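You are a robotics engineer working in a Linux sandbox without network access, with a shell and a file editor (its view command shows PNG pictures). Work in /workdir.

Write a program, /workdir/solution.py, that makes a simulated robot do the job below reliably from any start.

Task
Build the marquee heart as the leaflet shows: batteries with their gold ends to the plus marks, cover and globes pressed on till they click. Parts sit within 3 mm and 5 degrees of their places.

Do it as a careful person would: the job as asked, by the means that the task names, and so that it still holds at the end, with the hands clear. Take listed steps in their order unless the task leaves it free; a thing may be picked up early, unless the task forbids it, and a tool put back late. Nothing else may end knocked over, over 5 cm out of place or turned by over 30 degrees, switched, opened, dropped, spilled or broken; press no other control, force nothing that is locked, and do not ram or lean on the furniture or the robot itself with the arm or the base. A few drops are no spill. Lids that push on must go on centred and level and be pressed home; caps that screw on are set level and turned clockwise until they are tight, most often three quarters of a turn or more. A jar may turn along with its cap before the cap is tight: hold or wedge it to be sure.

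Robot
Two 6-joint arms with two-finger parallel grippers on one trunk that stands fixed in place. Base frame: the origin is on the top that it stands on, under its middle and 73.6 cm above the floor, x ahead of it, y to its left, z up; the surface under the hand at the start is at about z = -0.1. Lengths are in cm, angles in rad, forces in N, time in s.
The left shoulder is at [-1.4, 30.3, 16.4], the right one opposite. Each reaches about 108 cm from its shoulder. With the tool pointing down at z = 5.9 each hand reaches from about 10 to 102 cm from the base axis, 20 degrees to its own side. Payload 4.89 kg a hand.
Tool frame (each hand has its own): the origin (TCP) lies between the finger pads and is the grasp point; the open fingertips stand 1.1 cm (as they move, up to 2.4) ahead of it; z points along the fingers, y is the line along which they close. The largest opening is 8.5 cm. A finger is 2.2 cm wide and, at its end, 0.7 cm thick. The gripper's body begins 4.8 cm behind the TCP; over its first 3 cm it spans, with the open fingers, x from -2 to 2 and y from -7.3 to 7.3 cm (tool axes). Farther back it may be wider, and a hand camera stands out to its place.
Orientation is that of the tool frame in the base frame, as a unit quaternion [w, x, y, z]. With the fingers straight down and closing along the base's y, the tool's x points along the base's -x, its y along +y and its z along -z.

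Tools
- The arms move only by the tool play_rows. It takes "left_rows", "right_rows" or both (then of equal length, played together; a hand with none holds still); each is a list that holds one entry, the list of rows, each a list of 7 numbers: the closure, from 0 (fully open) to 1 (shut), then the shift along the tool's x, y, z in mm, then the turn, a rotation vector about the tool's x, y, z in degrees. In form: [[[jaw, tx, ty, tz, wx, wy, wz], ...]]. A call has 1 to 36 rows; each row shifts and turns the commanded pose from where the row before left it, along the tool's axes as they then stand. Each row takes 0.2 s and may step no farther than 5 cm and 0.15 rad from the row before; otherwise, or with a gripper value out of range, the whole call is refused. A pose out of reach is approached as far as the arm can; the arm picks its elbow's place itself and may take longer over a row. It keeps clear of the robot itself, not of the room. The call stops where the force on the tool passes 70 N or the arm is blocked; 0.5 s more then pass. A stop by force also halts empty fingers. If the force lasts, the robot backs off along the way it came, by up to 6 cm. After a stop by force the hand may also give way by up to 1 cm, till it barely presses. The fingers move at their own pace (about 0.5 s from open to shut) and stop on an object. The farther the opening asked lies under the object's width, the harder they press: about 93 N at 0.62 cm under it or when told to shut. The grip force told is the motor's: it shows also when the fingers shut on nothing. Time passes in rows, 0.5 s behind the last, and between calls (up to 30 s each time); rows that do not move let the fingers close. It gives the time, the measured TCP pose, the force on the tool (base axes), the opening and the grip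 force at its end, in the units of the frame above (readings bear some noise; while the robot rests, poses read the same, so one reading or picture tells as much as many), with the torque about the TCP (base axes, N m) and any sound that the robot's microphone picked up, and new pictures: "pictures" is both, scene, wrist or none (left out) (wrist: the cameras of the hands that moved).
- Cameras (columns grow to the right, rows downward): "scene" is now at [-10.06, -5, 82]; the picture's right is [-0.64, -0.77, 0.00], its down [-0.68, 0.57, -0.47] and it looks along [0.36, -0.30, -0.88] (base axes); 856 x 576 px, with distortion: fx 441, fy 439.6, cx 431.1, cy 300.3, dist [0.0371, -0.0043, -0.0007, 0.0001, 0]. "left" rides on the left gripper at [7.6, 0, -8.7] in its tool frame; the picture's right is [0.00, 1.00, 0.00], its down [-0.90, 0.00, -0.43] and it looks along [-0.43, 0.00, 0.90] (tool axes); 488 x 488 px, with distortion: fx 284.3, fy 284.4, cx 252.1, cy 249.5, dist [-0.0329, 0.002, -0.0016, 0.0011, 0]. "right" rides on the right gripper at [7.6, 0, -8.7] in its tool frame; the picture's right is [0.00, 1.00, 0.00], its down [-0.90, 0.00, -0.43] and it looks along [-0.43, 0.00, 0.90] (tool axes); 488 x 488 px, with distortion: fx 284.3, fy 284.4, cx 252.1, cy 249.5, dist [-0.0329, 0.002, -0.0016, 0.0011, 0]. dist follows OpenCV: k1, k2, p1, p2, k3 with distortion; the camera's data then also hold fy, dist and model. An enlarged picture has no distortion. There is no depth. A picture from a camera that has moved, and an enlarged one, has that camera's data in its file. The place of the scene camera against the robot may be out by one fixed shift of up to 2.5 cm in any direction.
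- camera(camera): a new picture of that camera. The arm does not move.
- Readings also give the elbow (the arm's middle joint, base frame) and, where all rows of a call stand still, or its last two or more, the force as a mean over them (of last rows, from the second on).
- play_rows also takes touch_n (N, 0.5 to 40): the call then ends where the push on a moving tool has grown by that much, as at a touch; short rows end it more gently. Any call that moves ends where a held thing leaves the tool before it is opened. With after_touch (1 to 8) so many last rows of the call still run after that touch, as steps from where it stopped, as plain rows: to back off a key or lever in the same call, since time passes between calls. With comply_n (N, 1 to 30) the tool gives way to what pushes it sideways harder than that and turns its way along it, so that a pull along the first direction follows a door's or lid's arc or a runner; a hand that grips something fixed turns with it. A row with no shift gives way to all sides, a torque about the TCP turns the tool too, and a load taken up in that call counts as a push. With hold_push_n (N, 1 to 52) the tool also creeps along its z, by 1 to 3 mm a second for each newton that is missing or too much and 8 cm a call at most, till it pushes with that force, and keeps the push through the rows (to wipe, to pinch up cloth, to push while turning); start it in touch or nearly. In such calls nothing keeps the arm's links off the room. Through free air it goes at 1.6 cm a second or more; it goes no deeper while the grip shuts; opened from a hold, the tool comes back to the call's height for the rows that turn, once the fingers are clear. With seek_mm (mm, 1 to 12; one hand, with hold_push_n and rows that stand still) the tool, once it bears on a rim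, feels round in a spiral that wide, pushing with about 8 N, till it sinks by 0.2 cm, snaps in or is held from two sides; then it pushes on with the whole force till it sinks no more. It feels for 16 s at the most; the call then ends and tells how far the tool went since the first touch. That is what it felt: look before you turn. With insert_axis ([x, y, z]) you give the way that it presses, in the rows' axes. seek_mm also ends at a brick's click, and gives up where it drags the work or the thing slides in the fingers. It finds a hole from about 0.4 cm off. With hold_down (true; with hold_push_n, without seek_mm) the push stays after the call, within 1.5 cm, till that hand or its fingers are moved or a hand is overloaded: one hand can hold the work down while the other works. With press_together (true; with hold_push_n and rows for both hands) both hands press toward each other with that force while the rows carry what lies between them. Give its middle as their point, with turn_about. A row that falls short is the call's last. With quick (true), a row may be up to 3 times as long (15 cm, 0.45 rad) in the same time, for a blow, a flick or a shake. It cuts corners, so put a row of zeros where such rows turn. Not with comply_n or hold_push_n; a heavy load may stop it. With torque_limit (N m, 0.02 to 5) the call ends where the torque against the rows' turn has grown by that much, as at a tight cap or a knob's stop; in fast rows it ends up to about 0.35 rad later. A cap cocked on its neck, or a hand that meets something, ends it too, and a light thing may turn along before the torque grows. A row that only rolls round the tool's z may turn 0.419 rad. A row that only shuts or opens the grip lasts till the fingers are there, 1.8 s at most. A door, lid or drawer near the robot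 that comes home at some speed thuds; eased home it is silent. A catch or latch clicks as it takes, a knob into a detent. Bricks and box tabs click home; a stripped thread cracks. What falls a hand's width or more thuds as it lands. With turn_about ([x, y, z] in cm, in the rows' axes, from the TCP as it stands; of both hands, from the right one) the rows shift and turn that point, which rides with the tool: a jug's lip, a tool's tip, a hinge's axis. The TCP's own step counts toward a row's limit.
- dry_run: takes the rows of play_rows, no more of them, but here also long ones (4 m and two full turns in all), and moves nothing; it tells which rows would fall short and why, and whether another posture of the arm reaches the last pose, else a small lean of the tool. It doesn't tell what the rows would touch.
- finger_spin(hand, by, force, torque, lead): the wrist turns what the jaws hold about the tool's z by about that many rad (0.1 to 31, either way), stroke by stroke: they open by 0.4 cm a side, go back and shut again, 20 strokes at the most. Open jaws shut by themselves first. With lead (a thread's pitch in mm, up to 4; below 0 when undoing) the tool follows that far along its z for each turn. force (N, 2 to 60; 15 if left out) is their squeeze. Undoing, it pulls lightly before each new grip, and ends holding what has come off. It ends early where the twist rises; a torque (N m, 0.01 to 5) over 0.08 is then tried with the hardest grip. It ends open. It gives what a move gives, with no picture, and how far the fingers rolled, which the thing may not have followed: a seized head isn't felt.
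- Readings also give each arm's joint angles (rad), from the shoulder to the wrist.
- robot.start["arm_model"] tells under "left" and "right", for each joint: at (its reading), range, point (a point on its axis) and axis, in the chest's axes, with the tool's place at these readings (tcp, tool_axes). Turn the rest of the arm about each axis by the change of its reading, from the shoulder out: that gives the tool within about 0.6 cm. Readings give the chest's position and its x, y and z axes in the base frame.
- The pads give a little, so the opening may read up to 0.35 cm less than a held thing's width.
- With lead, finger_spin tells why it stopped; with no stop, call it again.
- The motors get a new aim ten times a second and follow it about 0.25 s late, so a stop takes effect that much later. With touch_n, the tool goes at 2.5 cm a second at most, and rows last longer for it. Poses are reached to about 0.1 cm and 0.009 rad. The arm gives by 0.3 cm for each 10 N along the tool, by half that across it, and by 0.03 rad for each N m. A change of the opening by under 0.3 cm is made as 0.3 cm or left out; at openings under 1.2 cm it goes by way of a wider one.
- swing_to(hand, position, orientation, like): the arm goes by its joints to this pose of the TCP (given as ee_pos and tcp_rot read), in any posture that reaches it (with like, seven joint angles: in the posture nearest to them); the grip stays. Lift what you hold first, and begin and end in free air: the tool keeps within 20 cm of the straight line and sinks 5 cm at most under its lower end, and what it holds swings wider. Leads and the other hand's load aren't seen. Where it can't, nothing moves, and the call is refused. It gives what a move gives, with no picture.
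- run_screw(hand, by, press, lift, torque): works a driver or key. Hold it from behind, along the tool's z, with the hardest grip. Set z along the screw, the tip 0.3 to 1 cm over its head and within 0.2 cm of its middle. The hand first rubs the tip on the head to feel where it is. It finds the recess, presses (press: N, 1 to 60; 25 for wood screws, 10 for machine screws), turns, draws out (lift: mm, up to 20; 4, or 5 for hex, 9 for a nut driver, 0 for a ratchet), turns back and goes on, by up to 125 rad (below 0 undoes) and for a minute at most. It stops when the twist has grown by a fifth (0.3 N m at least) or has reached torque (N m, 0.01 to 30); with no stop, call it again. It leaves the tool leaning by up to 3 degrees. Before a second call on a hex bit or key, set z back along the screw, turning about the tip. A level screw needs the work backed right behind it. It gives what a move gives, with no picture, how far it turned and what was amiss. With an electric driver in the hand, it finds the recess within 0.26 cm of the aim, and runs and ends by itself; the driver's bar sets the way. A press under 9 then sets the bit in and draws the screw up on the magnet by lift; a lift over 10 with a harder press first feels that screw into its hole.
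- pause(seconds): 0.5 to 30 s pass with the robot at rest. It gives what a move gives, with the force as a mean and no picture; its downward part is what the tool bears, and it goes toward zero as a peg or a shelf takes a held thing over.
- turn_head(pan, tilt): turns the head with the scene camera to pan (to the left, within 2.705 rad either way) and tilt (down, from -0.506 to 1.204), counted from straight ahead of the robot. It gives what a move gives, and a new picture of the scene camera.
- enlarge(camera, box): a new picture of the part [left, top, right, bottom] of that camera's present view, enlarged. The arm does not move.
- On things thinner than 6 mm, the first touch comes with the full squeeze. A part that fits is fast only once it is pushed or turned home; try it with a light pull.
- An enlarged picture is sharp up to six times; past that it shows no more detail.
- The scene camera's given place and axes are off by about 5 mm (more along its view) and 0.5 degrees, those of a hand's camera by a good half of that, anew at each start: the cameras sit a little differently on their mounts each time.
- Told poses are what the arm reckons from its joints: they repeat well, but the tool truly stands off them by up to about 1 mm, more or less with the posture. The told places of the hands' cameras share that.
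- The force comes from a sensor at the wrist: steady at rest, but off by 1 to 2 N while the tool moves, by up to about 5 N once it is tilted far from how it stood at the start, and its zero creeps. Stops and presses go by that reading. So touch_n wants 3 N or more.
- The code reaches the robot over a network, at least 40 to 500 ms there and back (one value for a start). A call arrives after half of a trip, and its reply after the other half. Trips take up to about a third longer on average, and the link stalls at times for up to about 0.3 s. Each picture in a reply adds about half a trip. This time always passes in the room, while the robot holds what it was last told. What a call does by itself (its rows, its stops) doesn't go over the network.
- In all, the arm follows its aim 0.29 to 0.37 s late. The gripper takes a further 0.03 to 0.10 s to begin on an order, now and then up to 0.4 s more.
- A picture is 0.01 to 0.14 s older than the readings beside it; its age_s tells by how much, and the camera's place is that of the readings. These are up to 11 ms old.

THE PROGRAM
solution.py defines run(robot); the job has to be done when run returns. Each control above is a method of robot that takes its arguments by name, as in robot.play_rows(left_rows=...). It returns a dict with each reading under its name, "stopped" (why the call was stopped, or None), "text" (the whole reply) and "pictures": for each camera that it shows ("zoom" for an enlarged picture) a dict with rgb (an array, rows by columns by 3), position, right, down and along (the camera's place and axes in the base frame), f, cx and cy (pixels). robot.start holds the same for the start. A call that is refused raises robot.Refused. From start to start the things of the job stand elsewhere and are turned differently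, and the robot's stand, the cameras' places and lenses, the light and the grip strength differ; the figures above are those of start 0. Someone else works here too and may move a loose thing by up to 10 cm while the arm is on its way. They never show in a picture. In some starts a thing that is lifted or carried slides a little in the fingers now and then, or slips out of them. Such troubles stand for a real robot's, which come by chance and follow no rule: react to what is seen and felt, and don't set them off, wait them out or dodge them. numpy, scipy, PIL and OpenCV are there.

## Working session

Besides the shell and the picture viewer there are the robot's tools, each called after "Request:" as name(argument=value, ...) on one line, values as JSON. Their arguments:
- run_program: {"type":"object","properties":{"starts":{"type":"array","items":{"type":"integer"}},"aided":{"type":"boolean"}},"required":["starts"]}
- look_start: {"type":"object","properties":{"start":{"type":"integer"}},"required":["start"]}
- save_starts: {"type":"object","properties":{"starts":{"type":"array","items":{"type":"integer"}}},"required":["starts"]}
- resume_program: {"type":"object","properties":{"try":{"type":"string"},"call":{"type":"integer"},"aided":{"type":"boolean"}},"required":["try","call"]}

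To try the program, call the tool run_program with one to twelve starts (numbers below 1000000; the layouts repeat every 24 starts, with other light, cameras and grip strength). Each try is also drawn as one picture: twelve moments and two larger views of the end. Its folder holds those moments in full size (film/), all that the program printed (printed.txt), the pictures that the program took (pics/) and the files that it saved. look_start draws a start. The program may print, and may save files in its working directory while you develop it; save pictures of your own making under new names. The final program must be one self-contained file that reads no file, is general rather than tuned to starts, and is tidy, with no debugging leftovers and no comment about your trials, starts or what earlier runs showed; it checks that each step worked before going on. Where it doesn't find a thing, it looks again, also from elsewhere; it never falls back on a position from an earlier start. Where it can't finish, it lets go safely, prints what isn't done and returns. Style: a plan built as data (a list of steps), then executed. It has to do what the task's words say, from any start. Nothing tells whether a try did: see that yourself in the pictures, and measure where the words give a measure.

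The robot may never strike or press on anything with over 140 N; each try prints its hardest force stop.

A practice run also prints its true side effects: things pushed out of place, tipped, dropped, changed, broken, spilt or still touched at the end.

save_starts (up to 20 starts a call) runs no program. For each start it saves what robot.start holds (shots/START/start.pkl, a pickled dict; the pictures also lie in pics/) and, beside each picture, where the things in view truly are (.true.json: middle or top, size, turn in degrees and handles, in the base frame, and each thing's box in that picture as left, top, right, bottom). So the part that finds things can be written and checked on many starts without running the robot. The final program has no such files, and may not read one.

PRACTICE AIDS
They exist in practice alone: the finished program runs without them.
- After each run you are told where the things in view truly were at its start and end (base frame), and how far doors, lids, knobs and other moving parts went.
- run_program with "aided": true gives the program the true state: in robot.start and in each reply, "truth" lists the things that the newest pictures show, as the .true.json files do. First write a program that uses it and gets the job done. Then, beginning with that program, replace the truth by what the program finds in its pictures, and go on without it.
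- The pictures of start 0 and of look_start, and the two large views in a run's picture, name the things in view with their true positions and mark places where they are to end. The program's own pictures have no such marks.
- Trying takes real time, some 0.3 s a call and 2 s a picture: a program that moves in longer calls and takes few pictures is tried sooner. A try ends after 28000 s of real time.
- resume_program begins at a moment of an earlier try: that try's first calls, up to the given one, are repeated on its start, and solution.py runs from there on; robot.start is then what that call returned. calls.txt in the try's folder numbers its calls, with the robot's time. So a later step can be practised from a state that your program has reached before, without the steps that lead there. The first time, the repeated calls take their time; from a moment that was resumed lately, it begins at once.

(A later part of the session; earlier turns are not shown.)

View /workdir/pics/a.png

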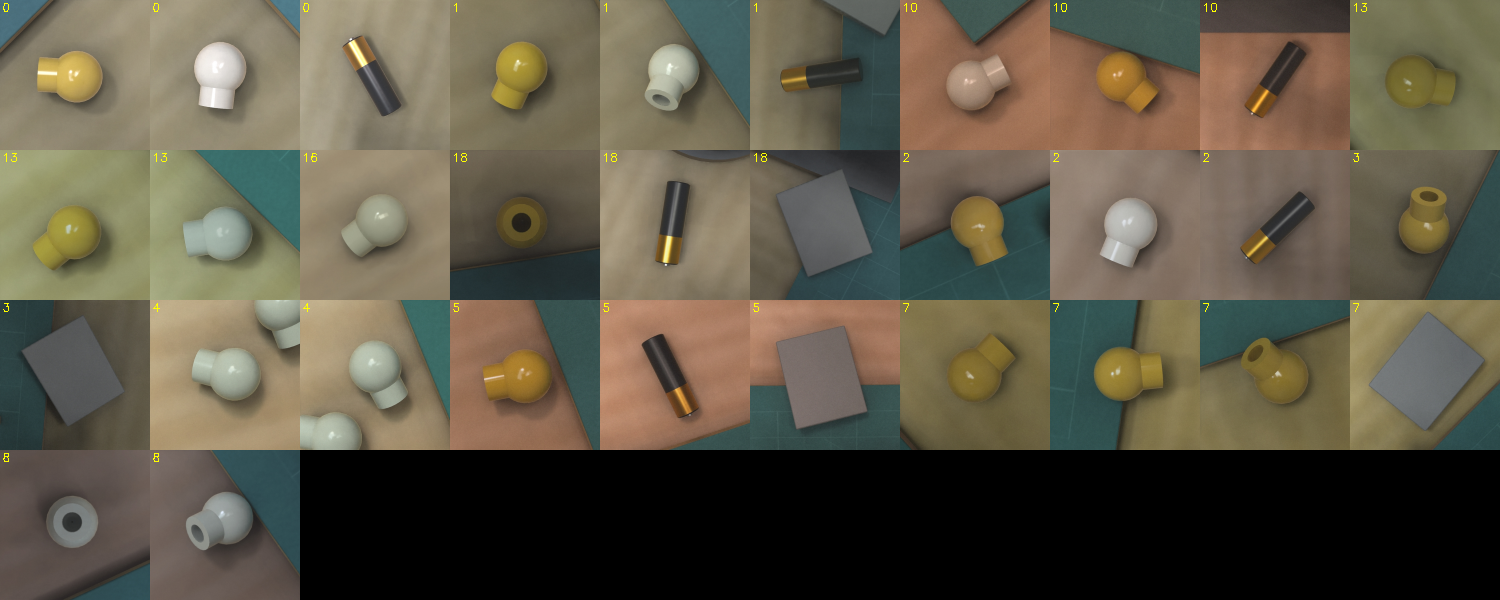

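```bash
cd /workdir && ls -la . src dev runs | head -100 && cat src/10_geometry.py
```

```text
.:
total 68
drwxr-xr-x  8 agent agent  4096 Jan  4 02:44 .
drwxr-xr-x 22 root  root   4096 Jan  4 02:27 ..
drwxr-xr-x  2 agent agent  4096 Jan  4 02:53 dev
drwxr-xr-x  2 agent agent  4096 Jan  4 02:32 pics
drwxr-xr-x 21 agent agent  4096 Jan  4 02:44 runs
drwxr-xr-x 26 agent agent  4096 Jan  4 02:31 shots
-rw-r--r--  1 agent agent 25507 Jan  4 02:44 solution.py
drwxr-xr-x  2 agent agent  4096 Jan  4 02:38 src
drwxr-xr-x  3 agent agent  4096 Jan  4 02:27 start0
-rw-r--r--  1 agent agent   813 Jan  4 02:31 tab.py

dev:
total 100
drwxr-xr-x 2 agent agent 4096 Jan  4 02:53 .
drwxr-xr-x 8 agent agent 4096 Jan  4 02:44 ..
-rw-r--r-- 1 agent agent 1467 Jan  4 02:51 L.py
-rw-r--r-- 1 agent agent 2495 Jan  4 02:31 base.py
-rw-r--r-- 1 agent agent 4614 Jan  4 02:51 cal.pkl
-rw-r--r-- 1 agent agent  176 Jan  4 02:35 cal27.npy
-rw-r--r-- 1 agent agent 1449 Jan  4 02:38 dbg.py
-rw-r--r-- 1 agent agent  931 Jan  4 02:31 e1.py
-rw-r--r-- 1 agent agent  974 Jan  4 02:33 e2.py
-rw-r--r-- 1 agent agent 1989 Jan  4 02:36 e3.py
-rw-r--r-- 1 agent agent 2981 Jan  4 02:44 e4.py
-rw-r--r-- 1 agent agent 1266 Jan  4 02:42 e5.py
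-rw-r--r-- 1 agent agent  943 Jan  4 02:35 k.py
-rw-r--r-- 1 agent agent 1112 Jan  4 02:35 m1.py
-rw-r--r-- 1 agent agent 1668 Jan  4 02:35 m2.py
-rw-r--r-- 1 agent agent  651 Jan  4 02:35 m3.py
-rw-r--r-- 1 agent agent  543 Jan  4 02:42 m4.py
-rw-r--r-- 1 agent agent  687 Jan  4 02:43 m5.py
-rw-r--r-- 1 agent agent 3031 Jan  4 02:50 m6.py
-rw-r--r-- 1 agent agent 1274 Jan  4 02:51 m7.py
-rw-r--r-- 1 agent agent 1463 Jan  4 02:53 m8.py
-rw-r--r-- 1 agent agent  528 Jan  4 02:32 mont.py
-rw-r--r-- 1 agent agent  335 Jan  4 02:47 s1.py
-rw-r--r-- 1 agent agent 1449 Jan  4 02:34 u.py

runs:
total 84
drwxr-xr-x 21 agent agent 4096 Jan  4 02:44 .
drwxr-xr-x  8 agent agent 4096 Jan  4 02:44 ..
drwxr-xr-x  3 agent agent 4096 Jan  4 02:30 002_start1
drwxr-xr-x  4 agent agent 4096 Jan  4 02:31 004_start3
drwxr-xr-x  4 agent agent 4096 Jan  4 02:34 005_start27
drwxr-xr-x  4 agent agent 4096 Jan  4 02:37 006_start27
drwxr-xr-x  4 agent agent 4096 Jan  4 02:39 007_start0
drwxr-xr-x  4 agent agent 4096 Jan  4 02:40 007_start18
drwxr-xr-x  4 agent agent 4096 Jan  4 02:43 008_start18
drwxr-xr-x  4 agent agent 4096 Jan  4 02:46 009_start0
drwxr-xr-x  4 agent agent 4096 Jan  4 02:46 009_start1
drwxr-xr-x  4 agent agent 4096 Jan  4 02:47 009_start10
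drwxr-xr-x  4 agent agent 4096 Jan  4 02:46 009_start13
drwxr-xr-x  4 agent agent 4096 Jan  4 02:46 009_start16
drwxr-xr-x  4 agent agent 4096 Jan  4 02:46 009_start18
drwxr-xr-x  4 agent agent 4096 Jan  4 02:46 009_start2
drwxr-xr-x  4 agent agent 4096 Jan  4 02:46 009_start3
drwxr-xr-x  4 agent agent 4096 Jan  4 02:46 009_start4
drwxr-xr-x  4 agent agent 4096 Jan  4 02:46 009_start5
drwxr-xr-x  4 agent agent 4096 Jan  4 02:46 009_start7
drwxr-xr-x  4 agent agent 4096 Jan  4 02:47 009_start8

src:
total 40
drwxr-xr-x 2 agent agent  4096 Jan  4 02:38 .
drwxr-xr-x 8 agent agent  4096 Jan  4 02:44 ..
-rw-r--r-- 1 agent agent  3103 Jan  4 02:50 10_geometry.py
-rw-r--r-- 1 agent agent  8540 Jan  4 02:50 15_view.py
-rw-r--r-- 1 agent agent 15970 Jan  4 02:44 20_arm.py
"""Builds the marquee heart: batteries, cover, face, white globes, yellow globes.

Lengths are in cm, angles in rad and forces in N. Poses are 4 x 4 matrices in the
robot's base frame. The kit's frame lies on the board under the middle of the battery
box, with x toward the heart's notch and z up.
"""
from dataclasses import dataclass, field
from functools import cached_property

import cv2
import numpy as np
from scipy import ndimage
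from scipy.optimize import least_squares
from scipy.spatial.transform import Rotation

DEG = np.pi / 180
EX, EY, EZ = np.eye(3)


class Setback(Exception):
    """A step did not go as planned; it may be tried again."""


# ---------------------------------------------------------------- geometry

def unit(v):
    v = np.asarray(v, float)
    return v / np.maximum(np.linalg.norm(v, axis=-1, keepdims=True), 1e-12)


def length(v):
    return np.linalg.norm(v, axis=-1)


def wrap(angle):
    return (angle + np.pi) % (2 * np.pi) - np.pi


def heading(v):
    return np.arctan2(v[1], v[0])


def level(yaw):
    return np.array([np.cos(yaw), np.sin(yaw), 0.0])


def between(a, b):
    return np.arccos(np.clip(unit(a) @ unit(b), -1, 1))


def turn(vector):
    return cv2.Rodrigues(np.array(vector, float))[0]


def turn_vector(rotation):
    return Rotation.from_matrix(rotation).as_rotvec()


def swing(a, b):
    """The smallest rotation that takes direction a to direction b."""
    axis = np.cross(a, b)
    if length(axis) < 1e-9:
        axis = np.cross(a, EX if abs(a[0]) < 0.9 else EY)
    return turn(unit(axis) * between(a, b))


def pose(position=(0, 0, 0), rotation=np.eye(3)):
    result = np.eye(4)
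    result[:3, :3], result[:3, 3] = rotation, position
    return result


def inverse(frame):
    return pose(-frame[:3, :3].T @ frame[:3, 3], frame[:3, :3].T)


def apply(frame, points):
    return np.asarray(points, float) @ frame[:3, :3].T + frame[:3, 3]


def shifted(frame, by):
    return pose(frame[:3, 3] + by, frame[:3, :3])


def nudged(frame, twist):
    """The frame, shifted and turned along its own axes."""
    return frame @ pose(twist[:3], turn(twist[3:6]))


def pinned(rotation, local, target):
    """The pose with this rotation that has its local point at the target."""
    return pose(np.asarray(target) - rotation @ np.asarray(local), rotation)


def blend(a, b, share):
    rotation = a[:3, :3] @ turn(share * turn_vector(a[:3, :3].T @ b[:3, :3]))
    return pose(a[:3, 3] + share * (b[:3, 3] - a[:3, 3]), rotation)


def attitude(yaw, lean=0.0, roll=0.0):
    """Tool axes with the fingers down; a positive lean raises the camera's side."""
    return turn(yaw * EZ) @ np.diag([-1.0, 1, -1]) @ turn(lean * EY) @ turn(roll * EX)


def ring(radius, z=0.0, count=24):
    a = np.arange(count) * 2 * np.pi / count
    return np.c_[radius * np.cos(a), radius * np.sin(a), np.full(count, z)]


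def grid(*axes):
    return np.stack(np.meshgrid(*axes, indexing='ij'), -1).reshape(-1, len(axes)).astype(float)


def balls(points, radius):
    points = np.atleast_2d(points)
    return np.c_[points, np.full(len(points), radius)]
```

```bash
cd /workdir && cat src/15_view.py
```

```text
# ---------------------------------------------------------------- pictures

def camera_pose(data):
    axes = Rotation.from_matrix(np.c_[data['right'], data['down'], data['along']]).as_matrix()
    return pose(data['position'], axes)


class View:
    """A picture together with the camera that took it."""

    def __init__(self, data, frame):
        self.rgb, self.frame = data['rgb'], frame
        self.focal = np.array([data['f'], data.get('fy', data['f'])])
        self.middle = np.array([data['cx'], data['cy']])
        self.distortion = np.array(data.get('dist', np.zeros(5)), float)
        self.tool, self.gap = None, FULL_GAP

    @property
    def eye(self):
        return self.frame[:3, 3]

    def scale(self, point):
        """Pixels per cm at that point."""
        return self.focal[0] / max((np.asarray(point) - self.eye) @ self.frame[:3, 2], 1.0)

    def project(self, points):
        local = (np.asarray(points, float) - self.eye) @ self.frame[:3, :3]
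        x, y = np.moveaxis(np.clip(local[..., :2] / np.maximum(local[..., 2:], 1e-3), -2, 2), -1, 0)
        k1, k2, p1, p2, k3 = self.distortion
        r2 = x * x + y * y
        radial = 1 + r2 * (k1 + r2 * (k2 + r2 * k3))
        bent = np.stack([x * radial + 2 * p1 * x * y + p2 * (r2 + 2 * x * x),
                         y * radial + 2 * p2 * x * y + p1 * (r2 + 2 * y * y)], -1)
        return bent * self.focal + self.middle

    def rays(self, pixels):
        flat = (np.asarray(pixels, float).reshape(-1, 1, 2) - self.middle) / self.focal
        flat = cv2.undistortPoints(flat, np.eye(3), self.distortion)[:, 0]
        rays = unit(np.c_[flat, np.ones(len(flat))] @ self.frame[:3, :3].T)
        return rays.reshape(np.shape(pixels)[:-1] + (3,))

    def on_level(self, pixels, z):
        rays = self.rays(pixels)
        return self.eye + rays * (z - self.eye[2]) / np.minimum(rays[..., 2:], -1e-3)

    def contains(self, pixels, border=2):
        return ((pixels >= border) & (pixels < np.array(self.rgb.shape[1::-1]) - 1 - border)).all(-1)

    def shows(self, points, border=2):
        """Which points lie in the picture and are not hidden by the hand's own fingers."""
        points = np.asarray(points, float)
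        seen = self.contains(self.project(points), border)
        if self.tool is not None:
            boxes = gripper_boxes(self.gap)[:5] + np.array([[-0.05], [0.05]])
            for side in ((1, 1, 1), (1, -1, 1)):
                eye, local = apply(inverse(self.tool), self.eye) * side, apply(inverse(self.tool), points) * side
                for box in boxes:
                    seen &= ~behind_box(eye, local, *box)
        return seen

    @cached_property
    def tones(self):
        """Log brightness, redness (against green) and yellowness (green against blue) of each pixel."""
        r, g, b = np.moveaxis(np.log(cv2.GaussianBlur(self.rgb.astype(np.float32), (0, 0), 0.9) + 10), -1, 0)
        return np.dstack([(r + 2 * g + b) / 4, r - g, g - b])

    def sample(self, pixels, image=None):
        image = self.tones if image is None else image
        flat = np.asarray(pixels, np.float32).reshape(-1, 2)
        padded = np.resize(flat, (len(flat) // 256 + 1, 256, 2))
        values = cv2.remap(image, padded, None, cv2.INTER_LINEAR, borderMode=cv2.BORDER_REPLICATE)
        return values.reshape((-1,) + image.shape[2:])[:len(flat)].reshape(np.shape(pixels)[:-1] + image.shape[2:])


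def behind_box(eye, points, low, high):
    """Which of the sight lines from the eye to the points pass through the box."""
    span = points - eye
    span = np.where(np.abs(span) < 1e-9, 1e-9, span)
    a, b = (low - eye) / span, (high - eye) / span
    return np.maximum(np.minimum(a, b).max(-1), 0) < np.minimum(np.maximum(a, b).min(-1), 1)


# ---------------------------------------------------------------- fitting outlines to pictures

def strokes(corners, shade=0, step=0.3, closed=True):
    """Cuts a polygon into rows of start, end and shade (1: lighter inside, -1: darker, 0: either)."""
    corners = np.asarray(corners, float)
    rows = []
    for a, b in zip(corners, np.roll(corners, -1, 0)[:len(corners) if closed else -1]):
        cuts = np.linspace(a, b, max(1, round(length(b - a) / step)) + 1)
        rows.append(np.c_[cuts[:-1], cuts[1:], np.full(len(cuts) - 1, shade)])
    return np.vstack(rows)


def middles(lines):
    return (lines[:, :3] + lines[:, 3:6]) / 2


def flattened(points, eye):
    """The points as an eye that looks at the origin sees them."""
    local = (points - eye) @ swing(EZ, unit(-eye))
    return (100 * local[:, :2] / local[:, 2:]).astype(np.float32)


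def silhouette(corners, eye):
    return corners[cv2.convexHull(flattened(corners, eye), returnPoints=False)[:, 0]]


def find_edges(view, frame, lines, reach):
    """Looks across each stroke for an edge within reach (cm) of where the frame puts it."""
    world = apply(frame, middles(lines))
    scale = view.scale(world.mean(0))
    steps = max(3, int(np.ceil(reach * scale)))
    lines = lines[view.shows(world, min(steps, 8))]
    if not len(lines):
        return None
    a, b = view.project(apply(frame, lines[:, :3])), view.project(apply(frame, lines[:, 3:6]))
    normal = unit(b - a) @ np.array([[0.0, 1], [-1, 0]])
    offsets = np.arange(-steps - 3, steps + 4)
    along = a[:, None] + np.array([0.2, 0.5, 0.8])[:, None] * (b - a)[:, None]
    profile = view.sample(along[:, :, None] + offsets[:, None] * normal[:, None, None]).mean(1)
    slope = ndimage.gaussian_filter1d(profile, 1.0, axis=1, order=1)[:, 2:-2]
    offsets, shade = offsets[2:-2], lines[:, 6:]
    strength = np.where(shade == 0, length(slope * (1, 1.5, 1.5)), -shade * slope[..., 0])
    inner = strength[:, 1:-1]
    peaks = np.where((inner >= strength[:, :-2]) & (inner >= strength[:, 2:]), inner, 0)
    best = 1 + np.argmax(peaks * (1 - 0.5 * (offsets[1:-1] / steps) ** 2), axis=1)
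    left, top, right = (strength[np.arange(len(lines)), best + k] for k in (-1, 0, 1))
    offset = offsets[best] + np.clip(0.5 * (right - left) / np.maximum(2 * top - left - right, 1e-6), -0.5, 0.5)
    found = (top > 0.012) & (top >= left) & (top >= right)
    return Edges(view, middles(lines), (a + b) / 2 + offset[:, None] * normal, normal / scale, found)


@dataclass
class Edges:
    """Points of a model's outline, and where one view shows them."""
    view: View
    points: np.ndarray
    pixels: np.ndarray
    normals: np.ndarray
    found: np.ndarray

    def errors(self, frame):
        return ((self.view.project(apply(frame, self.points)) - self.pixels) * self.normals).sum(1)


def fit_outline(views, outline, frame, reaches, spread=(1, 1, 1, 0.5, 0.5, 0.5), calibrate=False):
    """Moves a model's frame till its outline lies on the edges in the views.

    outline(eye) gives the strokes as seen from a point in the model's axes, and spread how
    far the first frame may be out. With calibrate, the camera's place on the hand is fitted
    too and the views are corrected. Returns the frame and the share of the outline found.
    """
    first, cameras = frame, [view.frame for view in views]
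    spread = np.r_[spread, (0.4, 0.4, 0.4, 0.006, 0.006, 0.006) if calibrate else ()]
    x, share = np.zeros(len(spread)), 0.0

    def errors(x, edges):
        if calibrate:
            for view, camera in zip(views, cameras):
                view.frame = nudged(camera, x[6:])
        return np.concatenate([e.errors(nudged(first, x)) for e in edges])

    for reach in reaches:
        edges = [find_edges(view, frame, outline(apply(inverse(frame), view.eye)), reach) for view in views]
        edges = [e for e in edges if e is not None]
        if not edges:
            return frame, 0.0
        found = np.concatenate([e.found for e in edges])
        base = errors(x, edges)
        slopes = np.array([errors(x + 1e-4 * step, edges) - base for step in np.eye(len(x))]).T / 1e-4
        move = np.zeros(len(x))
        for width in reach * np.array([1, 0.5, 0.3, 0.2, 0.2]):
            weight = found / (1 + ((base + slopes @ move) / width) ** 2) ** 2 / 0.05 ** 2
            move = -np.linalg.solve((slopes.T * weight) @ slopes + np.diag(spread ** -2.0),
                                    (slopes.T * weight) @ base + x / spread ** 2)
        x = x + move
        frame = nudged(first, x)
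        tolerance = np.maximum(0.03, 0.9 * np.concatenate([length(e.normals) for e in edges]))
        share = float(np.sum(found & (np.abs(errors(x, edges)) < tolerance)) / max(len(found), 12))
    return frame, share
```

```bash
cd /workdir && cat src/20_arm.py
```

```text
# ---------------------------------------------------------------- the arms

WRIST_OFFSET, UPPER_ARM, FOREARM, WRIST_LINK, TOOL_LENGTH = 13.4, 42.5, 39.2, 10.0, 24.2
FULL_GAP = 8.5
PAD_HALF_WIDTH = 1.1
STIFFNESS = 32.0                      # N per cm along the tool
PLUMB_LEAN = 25.5 * DEG               # the lean at which the hand camera looks straight down
ROW_SHIFT, ROW_TURN = 4.6, 0.14
HEAD_STAND = np.vstack([balls(np.vstack([ring(3.2, z, 12) for z in (0, 2, 4, 5.5)]), 2.0),
                        balls(np.linspace((-8, 0, 9), (5, 0, 9), 8), 3.2),
                        balls(np.linspace((0, 0, 10), (-4, 0, 72), 26), 3.0),
                        balls([(-8, 0, 80)], 11.0)])


def fingertip(gap):
    """How far the fingertips stand ahead of the TCP at this opening."""
    return np.interp(gap, [0, 2, 3.5, 5, 6, 7, 8.5], [2.42, 2.40, 2.29, 2.09, 1.90, 1.64, 1.10])


def gripper_boxes(gap):
    """The gripper as boxes (low and high corners) in tool axes, for one of its mirrored halves."""
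    half, tip = gap / 2, fingertip(gap)
    return np.array([
        [(-1.1, half, tip - 4.2), (1.1, half + 0.68, tip)],
        [(-0.9, half, tip - 4.4), (0.9, half + 1.35, tip - 0.7)],
        [(-1.4, half, -4.8), (1.4, half + 2.0, tip - 3.6)],
        [(-1.95, 0.0, -4.8), (1.95, half + 3.4, tip - 4.4)],
        [(-2.0, 0.0, -10.0), (2.0, 6.3 + 0.13 * gap, -3.8)],
        [(-3.8, 0.0, -14.5), (3.8, 4.2, -9.6)],
        [(-5.6, 0.0, -11.9), (-3.0, 1.9, -8.0)],
        [(3.0, 0.0, -12.5), (9.9, 1.7, -8.0)]])


class Linkage:
    """Kinematics and rough shape of one arm. The left arm is the mirror image of the right."""

    def __init__(self, model, chest):
        self.shoulder = np.add(chest, model['point'][0])
        self.mirror = np.diag([1.0, -np.sign(self.shoulder[1]), 1.0])
        self.limits = np.delete(np.array(model['range']), 2, axis=0)

    @staticmethod
    def _axes(q):
        out, side = level(q[0]), level(q[0] + np.pi / 2)
        upper, fore, link = (out * np.sin(a) + EZ * np.cos(a)
                             for a in (q[1], q[1] + q[2], q[1] + q[2] - q[3] + np.pi / 2))
        along = np.cos(q[4]) * side + np.sin(q[4]) * np.cross(side, link)
        return side, upper, fore, link, along

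    def tool(self, q):
        side, upper, fore, link, z = self._axes(q)
        x = -link * np.cos(q[5]) - np.cross(z, link) * np.sin(q[5])
        tcp = (WRIST_OFFSET * side + UPPER_ARM * upper + FOREARM * fore
               + WRIST_LINK * link + TOOL_LENGTH * z)
        return pose(self.shoulder + self.mirror @ tcp,
                    self.mirror @ np.c_[x, np.cross(z, x), z] @ self.mirror)

    def joints(self, tool, slack=0.05):
        """The elbow-up joint angles for a tool pose, or None where it is out of reach."""
        axes = self.mirror @ tool[:3, :3] @ self.mirror
        x, z = axes[:, 0], axes[:, 2]
        wrist = self.mirror @ (tool[:3, 3] - self.shoulder) - TOOL_LENGTH * z
        radius = np.hypot(*wrist[:2])
        if radius < WRIST_OFFSET + 3:
            return None
        pan = heading(wrist) - np.arcsin(WRIST_OFFSET / radius)
        out, side = level(pan), level(pan + np.pi / 2)
        if abs(z @ side) > 0.94:
            return None
        link = unit(np.cross(z, side))
        reach, rise = (wrist - WRIST_LINK * link) @ out, wrist[2] - WRIST_LINK * link[2]
        cosine = (reach ** 2 + rise ** 2 - UPPER_ARM ** 2 - FOREARM ** 2) / (2 * UPPER_ARM * FOREARM)
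        if not -1 < cosine < np.cos(0.3 + slack):
            return None
        elbow = np.arccos(cosine)
        lift = np.arctan2(reach, rise) - np.arctan2(FOREARM * np.sin(elbow), UPPER_ARM + FOREARM * cosine)
        pitch = lift + elbow + np.arctan2(link[2], link @ out)
        q = np.array([pan, lift, elbow, pitch, np.arccos(z @ side),
                      np.arctan2(-x @ np.cross(z, link), -x @ link)])
        inside = (q > self.limits[:, 0] + slack) & (q < self.limits[:, 1] - slack)
        return q if inside.all() else None

    def shape(self, q):
        """Balls that cover the base with the upper arm, the forearm, and the wrist."""
        side, upper, fore, link, z = self._axes(q)
        elbow = UPPER_ARM * upper
        knuckle = elbow + FOREARM * fore
        wrist = knuckle + WRIST_OFFSET * side + WRIST_LINK * link

        def rods(*items):
            return np.vstack([balls(self.shoulder + np.linspace(a, b, int(length(b - a) / 3) + 2)
                                    @ self.mirror, radius) for a, b, radius in items])

        return (rods((-17 * EZ, -15 * EZ, 7.6), (-12 * EZ, 2 * EZ, 6.3), (0 * side, 16 * side, 6.5),
                     (13.8 * side, elbow + 13.8 * side, 5.4), (elbow, elbow + 16 * side, 6.5)),
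                rods((elbow + 0.7 * side, knuckle + 0.7 * side, 4.3)),
                rods((knuckle - 2 * side, knuckle + WRIST_OFFSET * side, 4.3),
                     (wrist - 12.5 * link, wrist, 4.3), (wrist - 2.5 * z, wrist + 9 * z, 4.2)))


def ball_gap(a, b):
    if not len(a) or not len(b):
        return np.inf
    return (length(a[:, None, :3] - b[None, :, :3]) - a[:, None, 3] - b[None, :, 3]).min()


def gripper_gap(tool, gap, obstacles):
    """The least distance between the gripper and a set of balls."""
    if not len(obstacles):
        return np.inf
    local = apply(inverse(tool), obstacles[:, :3])
    local[:, 1] = np.abs(local[:, 1])
    boxes = gripper_boxes(gap)
    outside = np.maximum(boxes[:, 0] - local[:, None], local[:, None] - boxes[:, 1])
    distance = length(np.maximum(outside, 0)) + np.minimum(outside.max(-1), 0)
    return (distance - obstacles[:, 3:]).min()


def gripper_corners(tool, gap):
    boxes = gripper_boxes(gap)
    corners = np.where(grid(*[(0, 1)] * 3) > 0, boxes[:, 1:], boxes[:, :1]).reshape(-1, 3)
    return apply(tool, np.vstack([corners, corners * (1, -1, 1)]))


class Hand:
    """One arm with its gripper and camera."""

    def __init__(self, robot, name, bench):
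        self.robot, self.name, self.bench = robot, name, bench
        self.linkage = Linkage(robot.start['arm_model'][name], robot.start['chest position'])
        self.reply = robot.start
        self.aim = self.measured()
        self.opening = FULL_GAP
        self.load = np.zeros((0, 4))
        self.sounds = []
        self.calibrated = False
        self.correction = np.eye(4)
        self.lens = robot.start['pictures'][name]
        self.mount, self.mount_count = inverse(self.aim) @ camera_pose(self.lens), 1

    # ---- readings

    def read(self, what):
        return np.array(self.reply[f'{self.name}_{what}'], float)

    def measured(self):
        return pose(self.read('ee_pos'), Rotation.from_quat(np.roll(self.read('tcp_rot'), -1)).as_matrix())

    @property
    def gap(self):
        return float(self.read('finger_gap'))

    @property
    def q(self):
        return np.delete(self.read('joint angles'), 2)

    def outline(self):
        """Balls that cover this whole arm, for the other arm to keep clear of."""
        gripper = balls(apply(self.aim, [(0, 0, -2), (0, 0, -8), (5, 0, -10)]), 7.5)
        return np.vstack([*self.linkage.shape(self.q), gripper])

    # ---- pictures

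    def picture(self, target=None, span=0.0):
        """A picture from the hand camera: whole, or enlarged to span cm around the target."""
        if target is None:
            data = self.robot.camera(camera=self.name)['pictures'][self.name]
        else:
            wide = View(self.lens, self.camera_at(self.aim))
            rows, columns = self.lens['rgb'].shape[:2]
            size = int(np.clip(span * wide.scale(target), columns / 6, columns))
            corner = np.clip(np.round(wide.project(target) - size / 2), 0, (columns - size, rows - size))
            box = [int(v) for v in (*corner, *(corner + size))]
            data = self.robot.enlarge(camera=self.name, box=box)['pictures']['zoom']
        told = camera_pose(data)
        self.mount_count += 1
        self.mount = blend(self.mount, inverse(self.measured()) @ told, 1 / self.mount_count)
        view = View(data, told @ self.correction)
        view.tool, view.gap = told @ inverse(self.mount), self.gap
        if length(view.tool[:3, 3] - self.aim[:3, 3]) < 0.25 and length(self.read('force')) < 6:
            self.aim = view.tool
        return view

    def camera_at(self, tool):
        return tool @ self.mount @ self.correction

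    def viewpoint(self, target, distance, yaw, lean=PLUMB_LEAN, raised=0.0):
        """The tool pose that shows the target, raised by that angle over the picture's middle."""
        sight = distance * np.array([0, -np.sin(raised), np.cos(raised)])
        return pinned(attitude(yaw, lean), apply(self.mount, sight), target)

    # ---- planning

    def clearance(self, tool, obstacles, gap=None, slack=0.08):
        """Room left at a pose: round the gripper and its load, under it, and round the arm."""
        q = self.linkage.joints(tool, slack)
        if q is None:
            return -np.inf, -np.inf, -np.inf
        gap = max(self.gap, self.opening) if gap is None else gap
        root, forearm, wrist = self.linkage.shape(q)
        near = obstacles[length(obstacles[:, :3] - apply(tool, (0, 0, -5))) - obstacles[:, 3] < 22]
        load = np.c_[apply(tool, self.load[:, :3]), self.load[:, 3]]
        around = min(gripper_gap(tool, gap, near), ball_gap(load, near))
        lowest = np.vstack([gripper_corners(tool, gap), load[:, :3] - load[:, 3:] * EZ])
        under = (lowest[:, 2] - self.bench.floor(lowest)).min()
        links = np.vstack([root[root[:, 2] > 22], forearm, wrist])
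        tall = obstacles[obstacles[:, 2] + obstacles[:, 3] > links[:, 2].min() - 10]
        arm = min(ball_gap(links, tall) - 1.5, wrist[:, 2].min() - 8, ball_gap(wrist, root) - 2.5,
                  gripper_gap(tool, gap, root) - 1.8, gripper_gap(tool, gap, forearm),
                  gripper_gap(tool, gap, HEAD_STAND) - 1.0, ball_gap(load, root))
        return around, under, arm

    def can_stand(self, tool, margin=1.5):
        around, under, arm = self.clearance(tool, self.bench.obstacles(self))
        return min(around, under) > margin and arm > 0.5

    def _crossing(self, start, end, style):
        """Poses from start to end that turn the joints evenly; None where one is out of reach."""
        q0, q1 = self.linkage.joints(start, -0.02), self.linkage.joints(end, 0.0)
        if q0 is None or q1 is None:
            return None
        a, b = start[:3, 3] - self.linkage.shoulder, end[:3, 3] - self.linkage.shoulder

        def at(share):
            tool = self.linkage.tool(q0 + share * (q1 - q0))
            line = a + share * (b - a)
            if style == 'arc':
                radius = (1 - share) * np.hypot(*a[:2]) + share * np.hypot(*b[:2])
                line[:2] = radius * level(heading(a) + share * (heading(b) - heading(a)))[:2]
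            return tool if style == 'joints' else pose(self.linkage.shoulder + line, tool[:3, :3])

        count = int(max(length(b - a) / 3.8, np.abs(q1 - q0).max() / 0.13)) + 1
        return [at(k / count) for k in range(1, count)] + [end]

    def allowed(self, path):
        """Asks the robot whether it would follow the path to its end."""
        path = spaced(self.aim, path, 50.0, 1.0)
        path = path[::-(len(path) // 36 + 1)][::-1]
        return not path or 'in reach' in self.robot.dry_run(**self._rows([self.aim, *path]))['text']

    def route(self, end):
        """A clear way from here to the pose, as a list of poses, or None."""
        obstacles = self.bench.obstacles(self)
        ends = [(tool[:3, 3], np.array(self.clearance(tool, obstacles, slack=-0.02))) for tool in (self.aim, end)]
        if not np.isfinite(ends[1][1]).any():
            return None
        wanted = np.array([1.8, 2.0, 0.5])

        def clear(path):
            before, tight = self.linkage.joints(self.aim, -0.02), False
            for tool in spaced(self.aim, path, 2.0, 0.12):
                need = np.min([wanted] + [room - 0.25 + 0.15 * length(tool[:3, 3] - at) for at, room in ends], 0)
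                q = self.linkage.joints(tool, 0.0)
                if q is None or np.abs(q - before).max() > 0.6:
                    return False
                room = np.array(self.clearance(tool, obstacles, slack=0.0))
                if (room < need).any():
                    return False
                before, tight = q, tight or room[2] < 4.5
            return not tight or self.allowed(path)

        top = max(self.aim[2, 3], end[2, 3])
        for height in (None, top, top + 4, top + 9, top + 16, top + 26):
            start, stop = (tool if height is None else shifted(tool, (height - tool[2, 3]) * EZ)
                           for tool in (self.aim, end))
            for style in ('line', 'arc', 'joints'):
                crossing = self._crossing(start, stop, style)
                if crossing is not None and clear([start, *crossing, end]):
                    return [start, *crossing, end]
        return None

    # ---- moving

    def _rows(self, poses):
        closure = 1 - self.opening / FULL_GAP
        steps = [inverse(a) @ b for a, b in zip(poses, poses[1:])]
        rows = [[closure, *(10 * s[:3, 3]).tolist(), *(turn_vector(s[:3, :3]) / DEG).tolist()] for s in steps]
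        return {f'{self.name}_rows': [rows]}

    def _play(self, poses, **options):
        """Plays one row per pose. Returns whether an asked-for touch ended it."""
        for first in range(0, len(poses), 36):
            part = [self.aim, *poses[first:first + 36]]
            self.reply = self.robot.play_rows(**self._rows(part), **options)
            self.sounds += [line for line in self.reply['text'].lower().splitlines()
                            if 'click' in line or 'thud' in line]
            now, stopped = self.measured(), self.reply['stopped']
            if stopped and 'as much as was asked' in stopped:
                line = spaced(part[0], part[1:], 0.02, 0.01)
                self.aim = min(line, key=lambda tool: length(tool[:3, 3] - now[:3, 3]))
                return True
            lag = inverse(now) @ part[-1]
            give = 0.4 + 1.5 * length(self.read('force')) / STIFFNESS
            if stopped or length(lag[:3, 3]) > give or length(turn_vector(lag[:3, :3])) > 0.1:
                self.aim = now
                raise Setback(f'the {self.name} arm stopped short: {stopped or "out of reach"}')
            self.aim = part[-1]
        return False

    def slide(self, *poses, step=ROW_SHIFT, **options):
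        """Moves straight through the poses, by at most step cm a row."""
        return self._play(spaced(self.aim, poses, step, ROW_TURN) or [self.aim], **options)

    def travel(self, end, path=None):
        path = path or self.route(end)
        if path is None:
            raise Setback(f'no clear way for the {self.name} arm')
        self.slide(*path)
        self.aim = blend(self.aim, self.measured(), 0.5)

    def travel_to_any(self, poses, margin=1.5):
        """Goes to the first of the poses that is clear and has a clear way to it."""
        tries = 0
        for tool in poses:
            if tries < 8 and self.can_stand(tool, margin):
                tries += 1
                path = self.route(tool)
                if path is not None:
                    self.travel(tool, path)
                    return True
        return False

    def jaws(self, opening):
        self.opening = float(np.clip(opening, 0, FULL_GAP))
        self._play([self.aim])


def spaced(start, poses, shift, angle):
    """The path through the poses, cut into steps no longer than shift and angle."""
    result = []
    for end in poses:
        step = inverse(start) @ end
        size = max(length(step[:3, 3]) / shift, length(turn_vector(step[:3, :3])) / angle)
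        if size > 1e-4:
            count = int(np.ceil(size))
            result += [blend(start, end, k / count) for k in range(1, count + 1)]
            start = end
    return result
```

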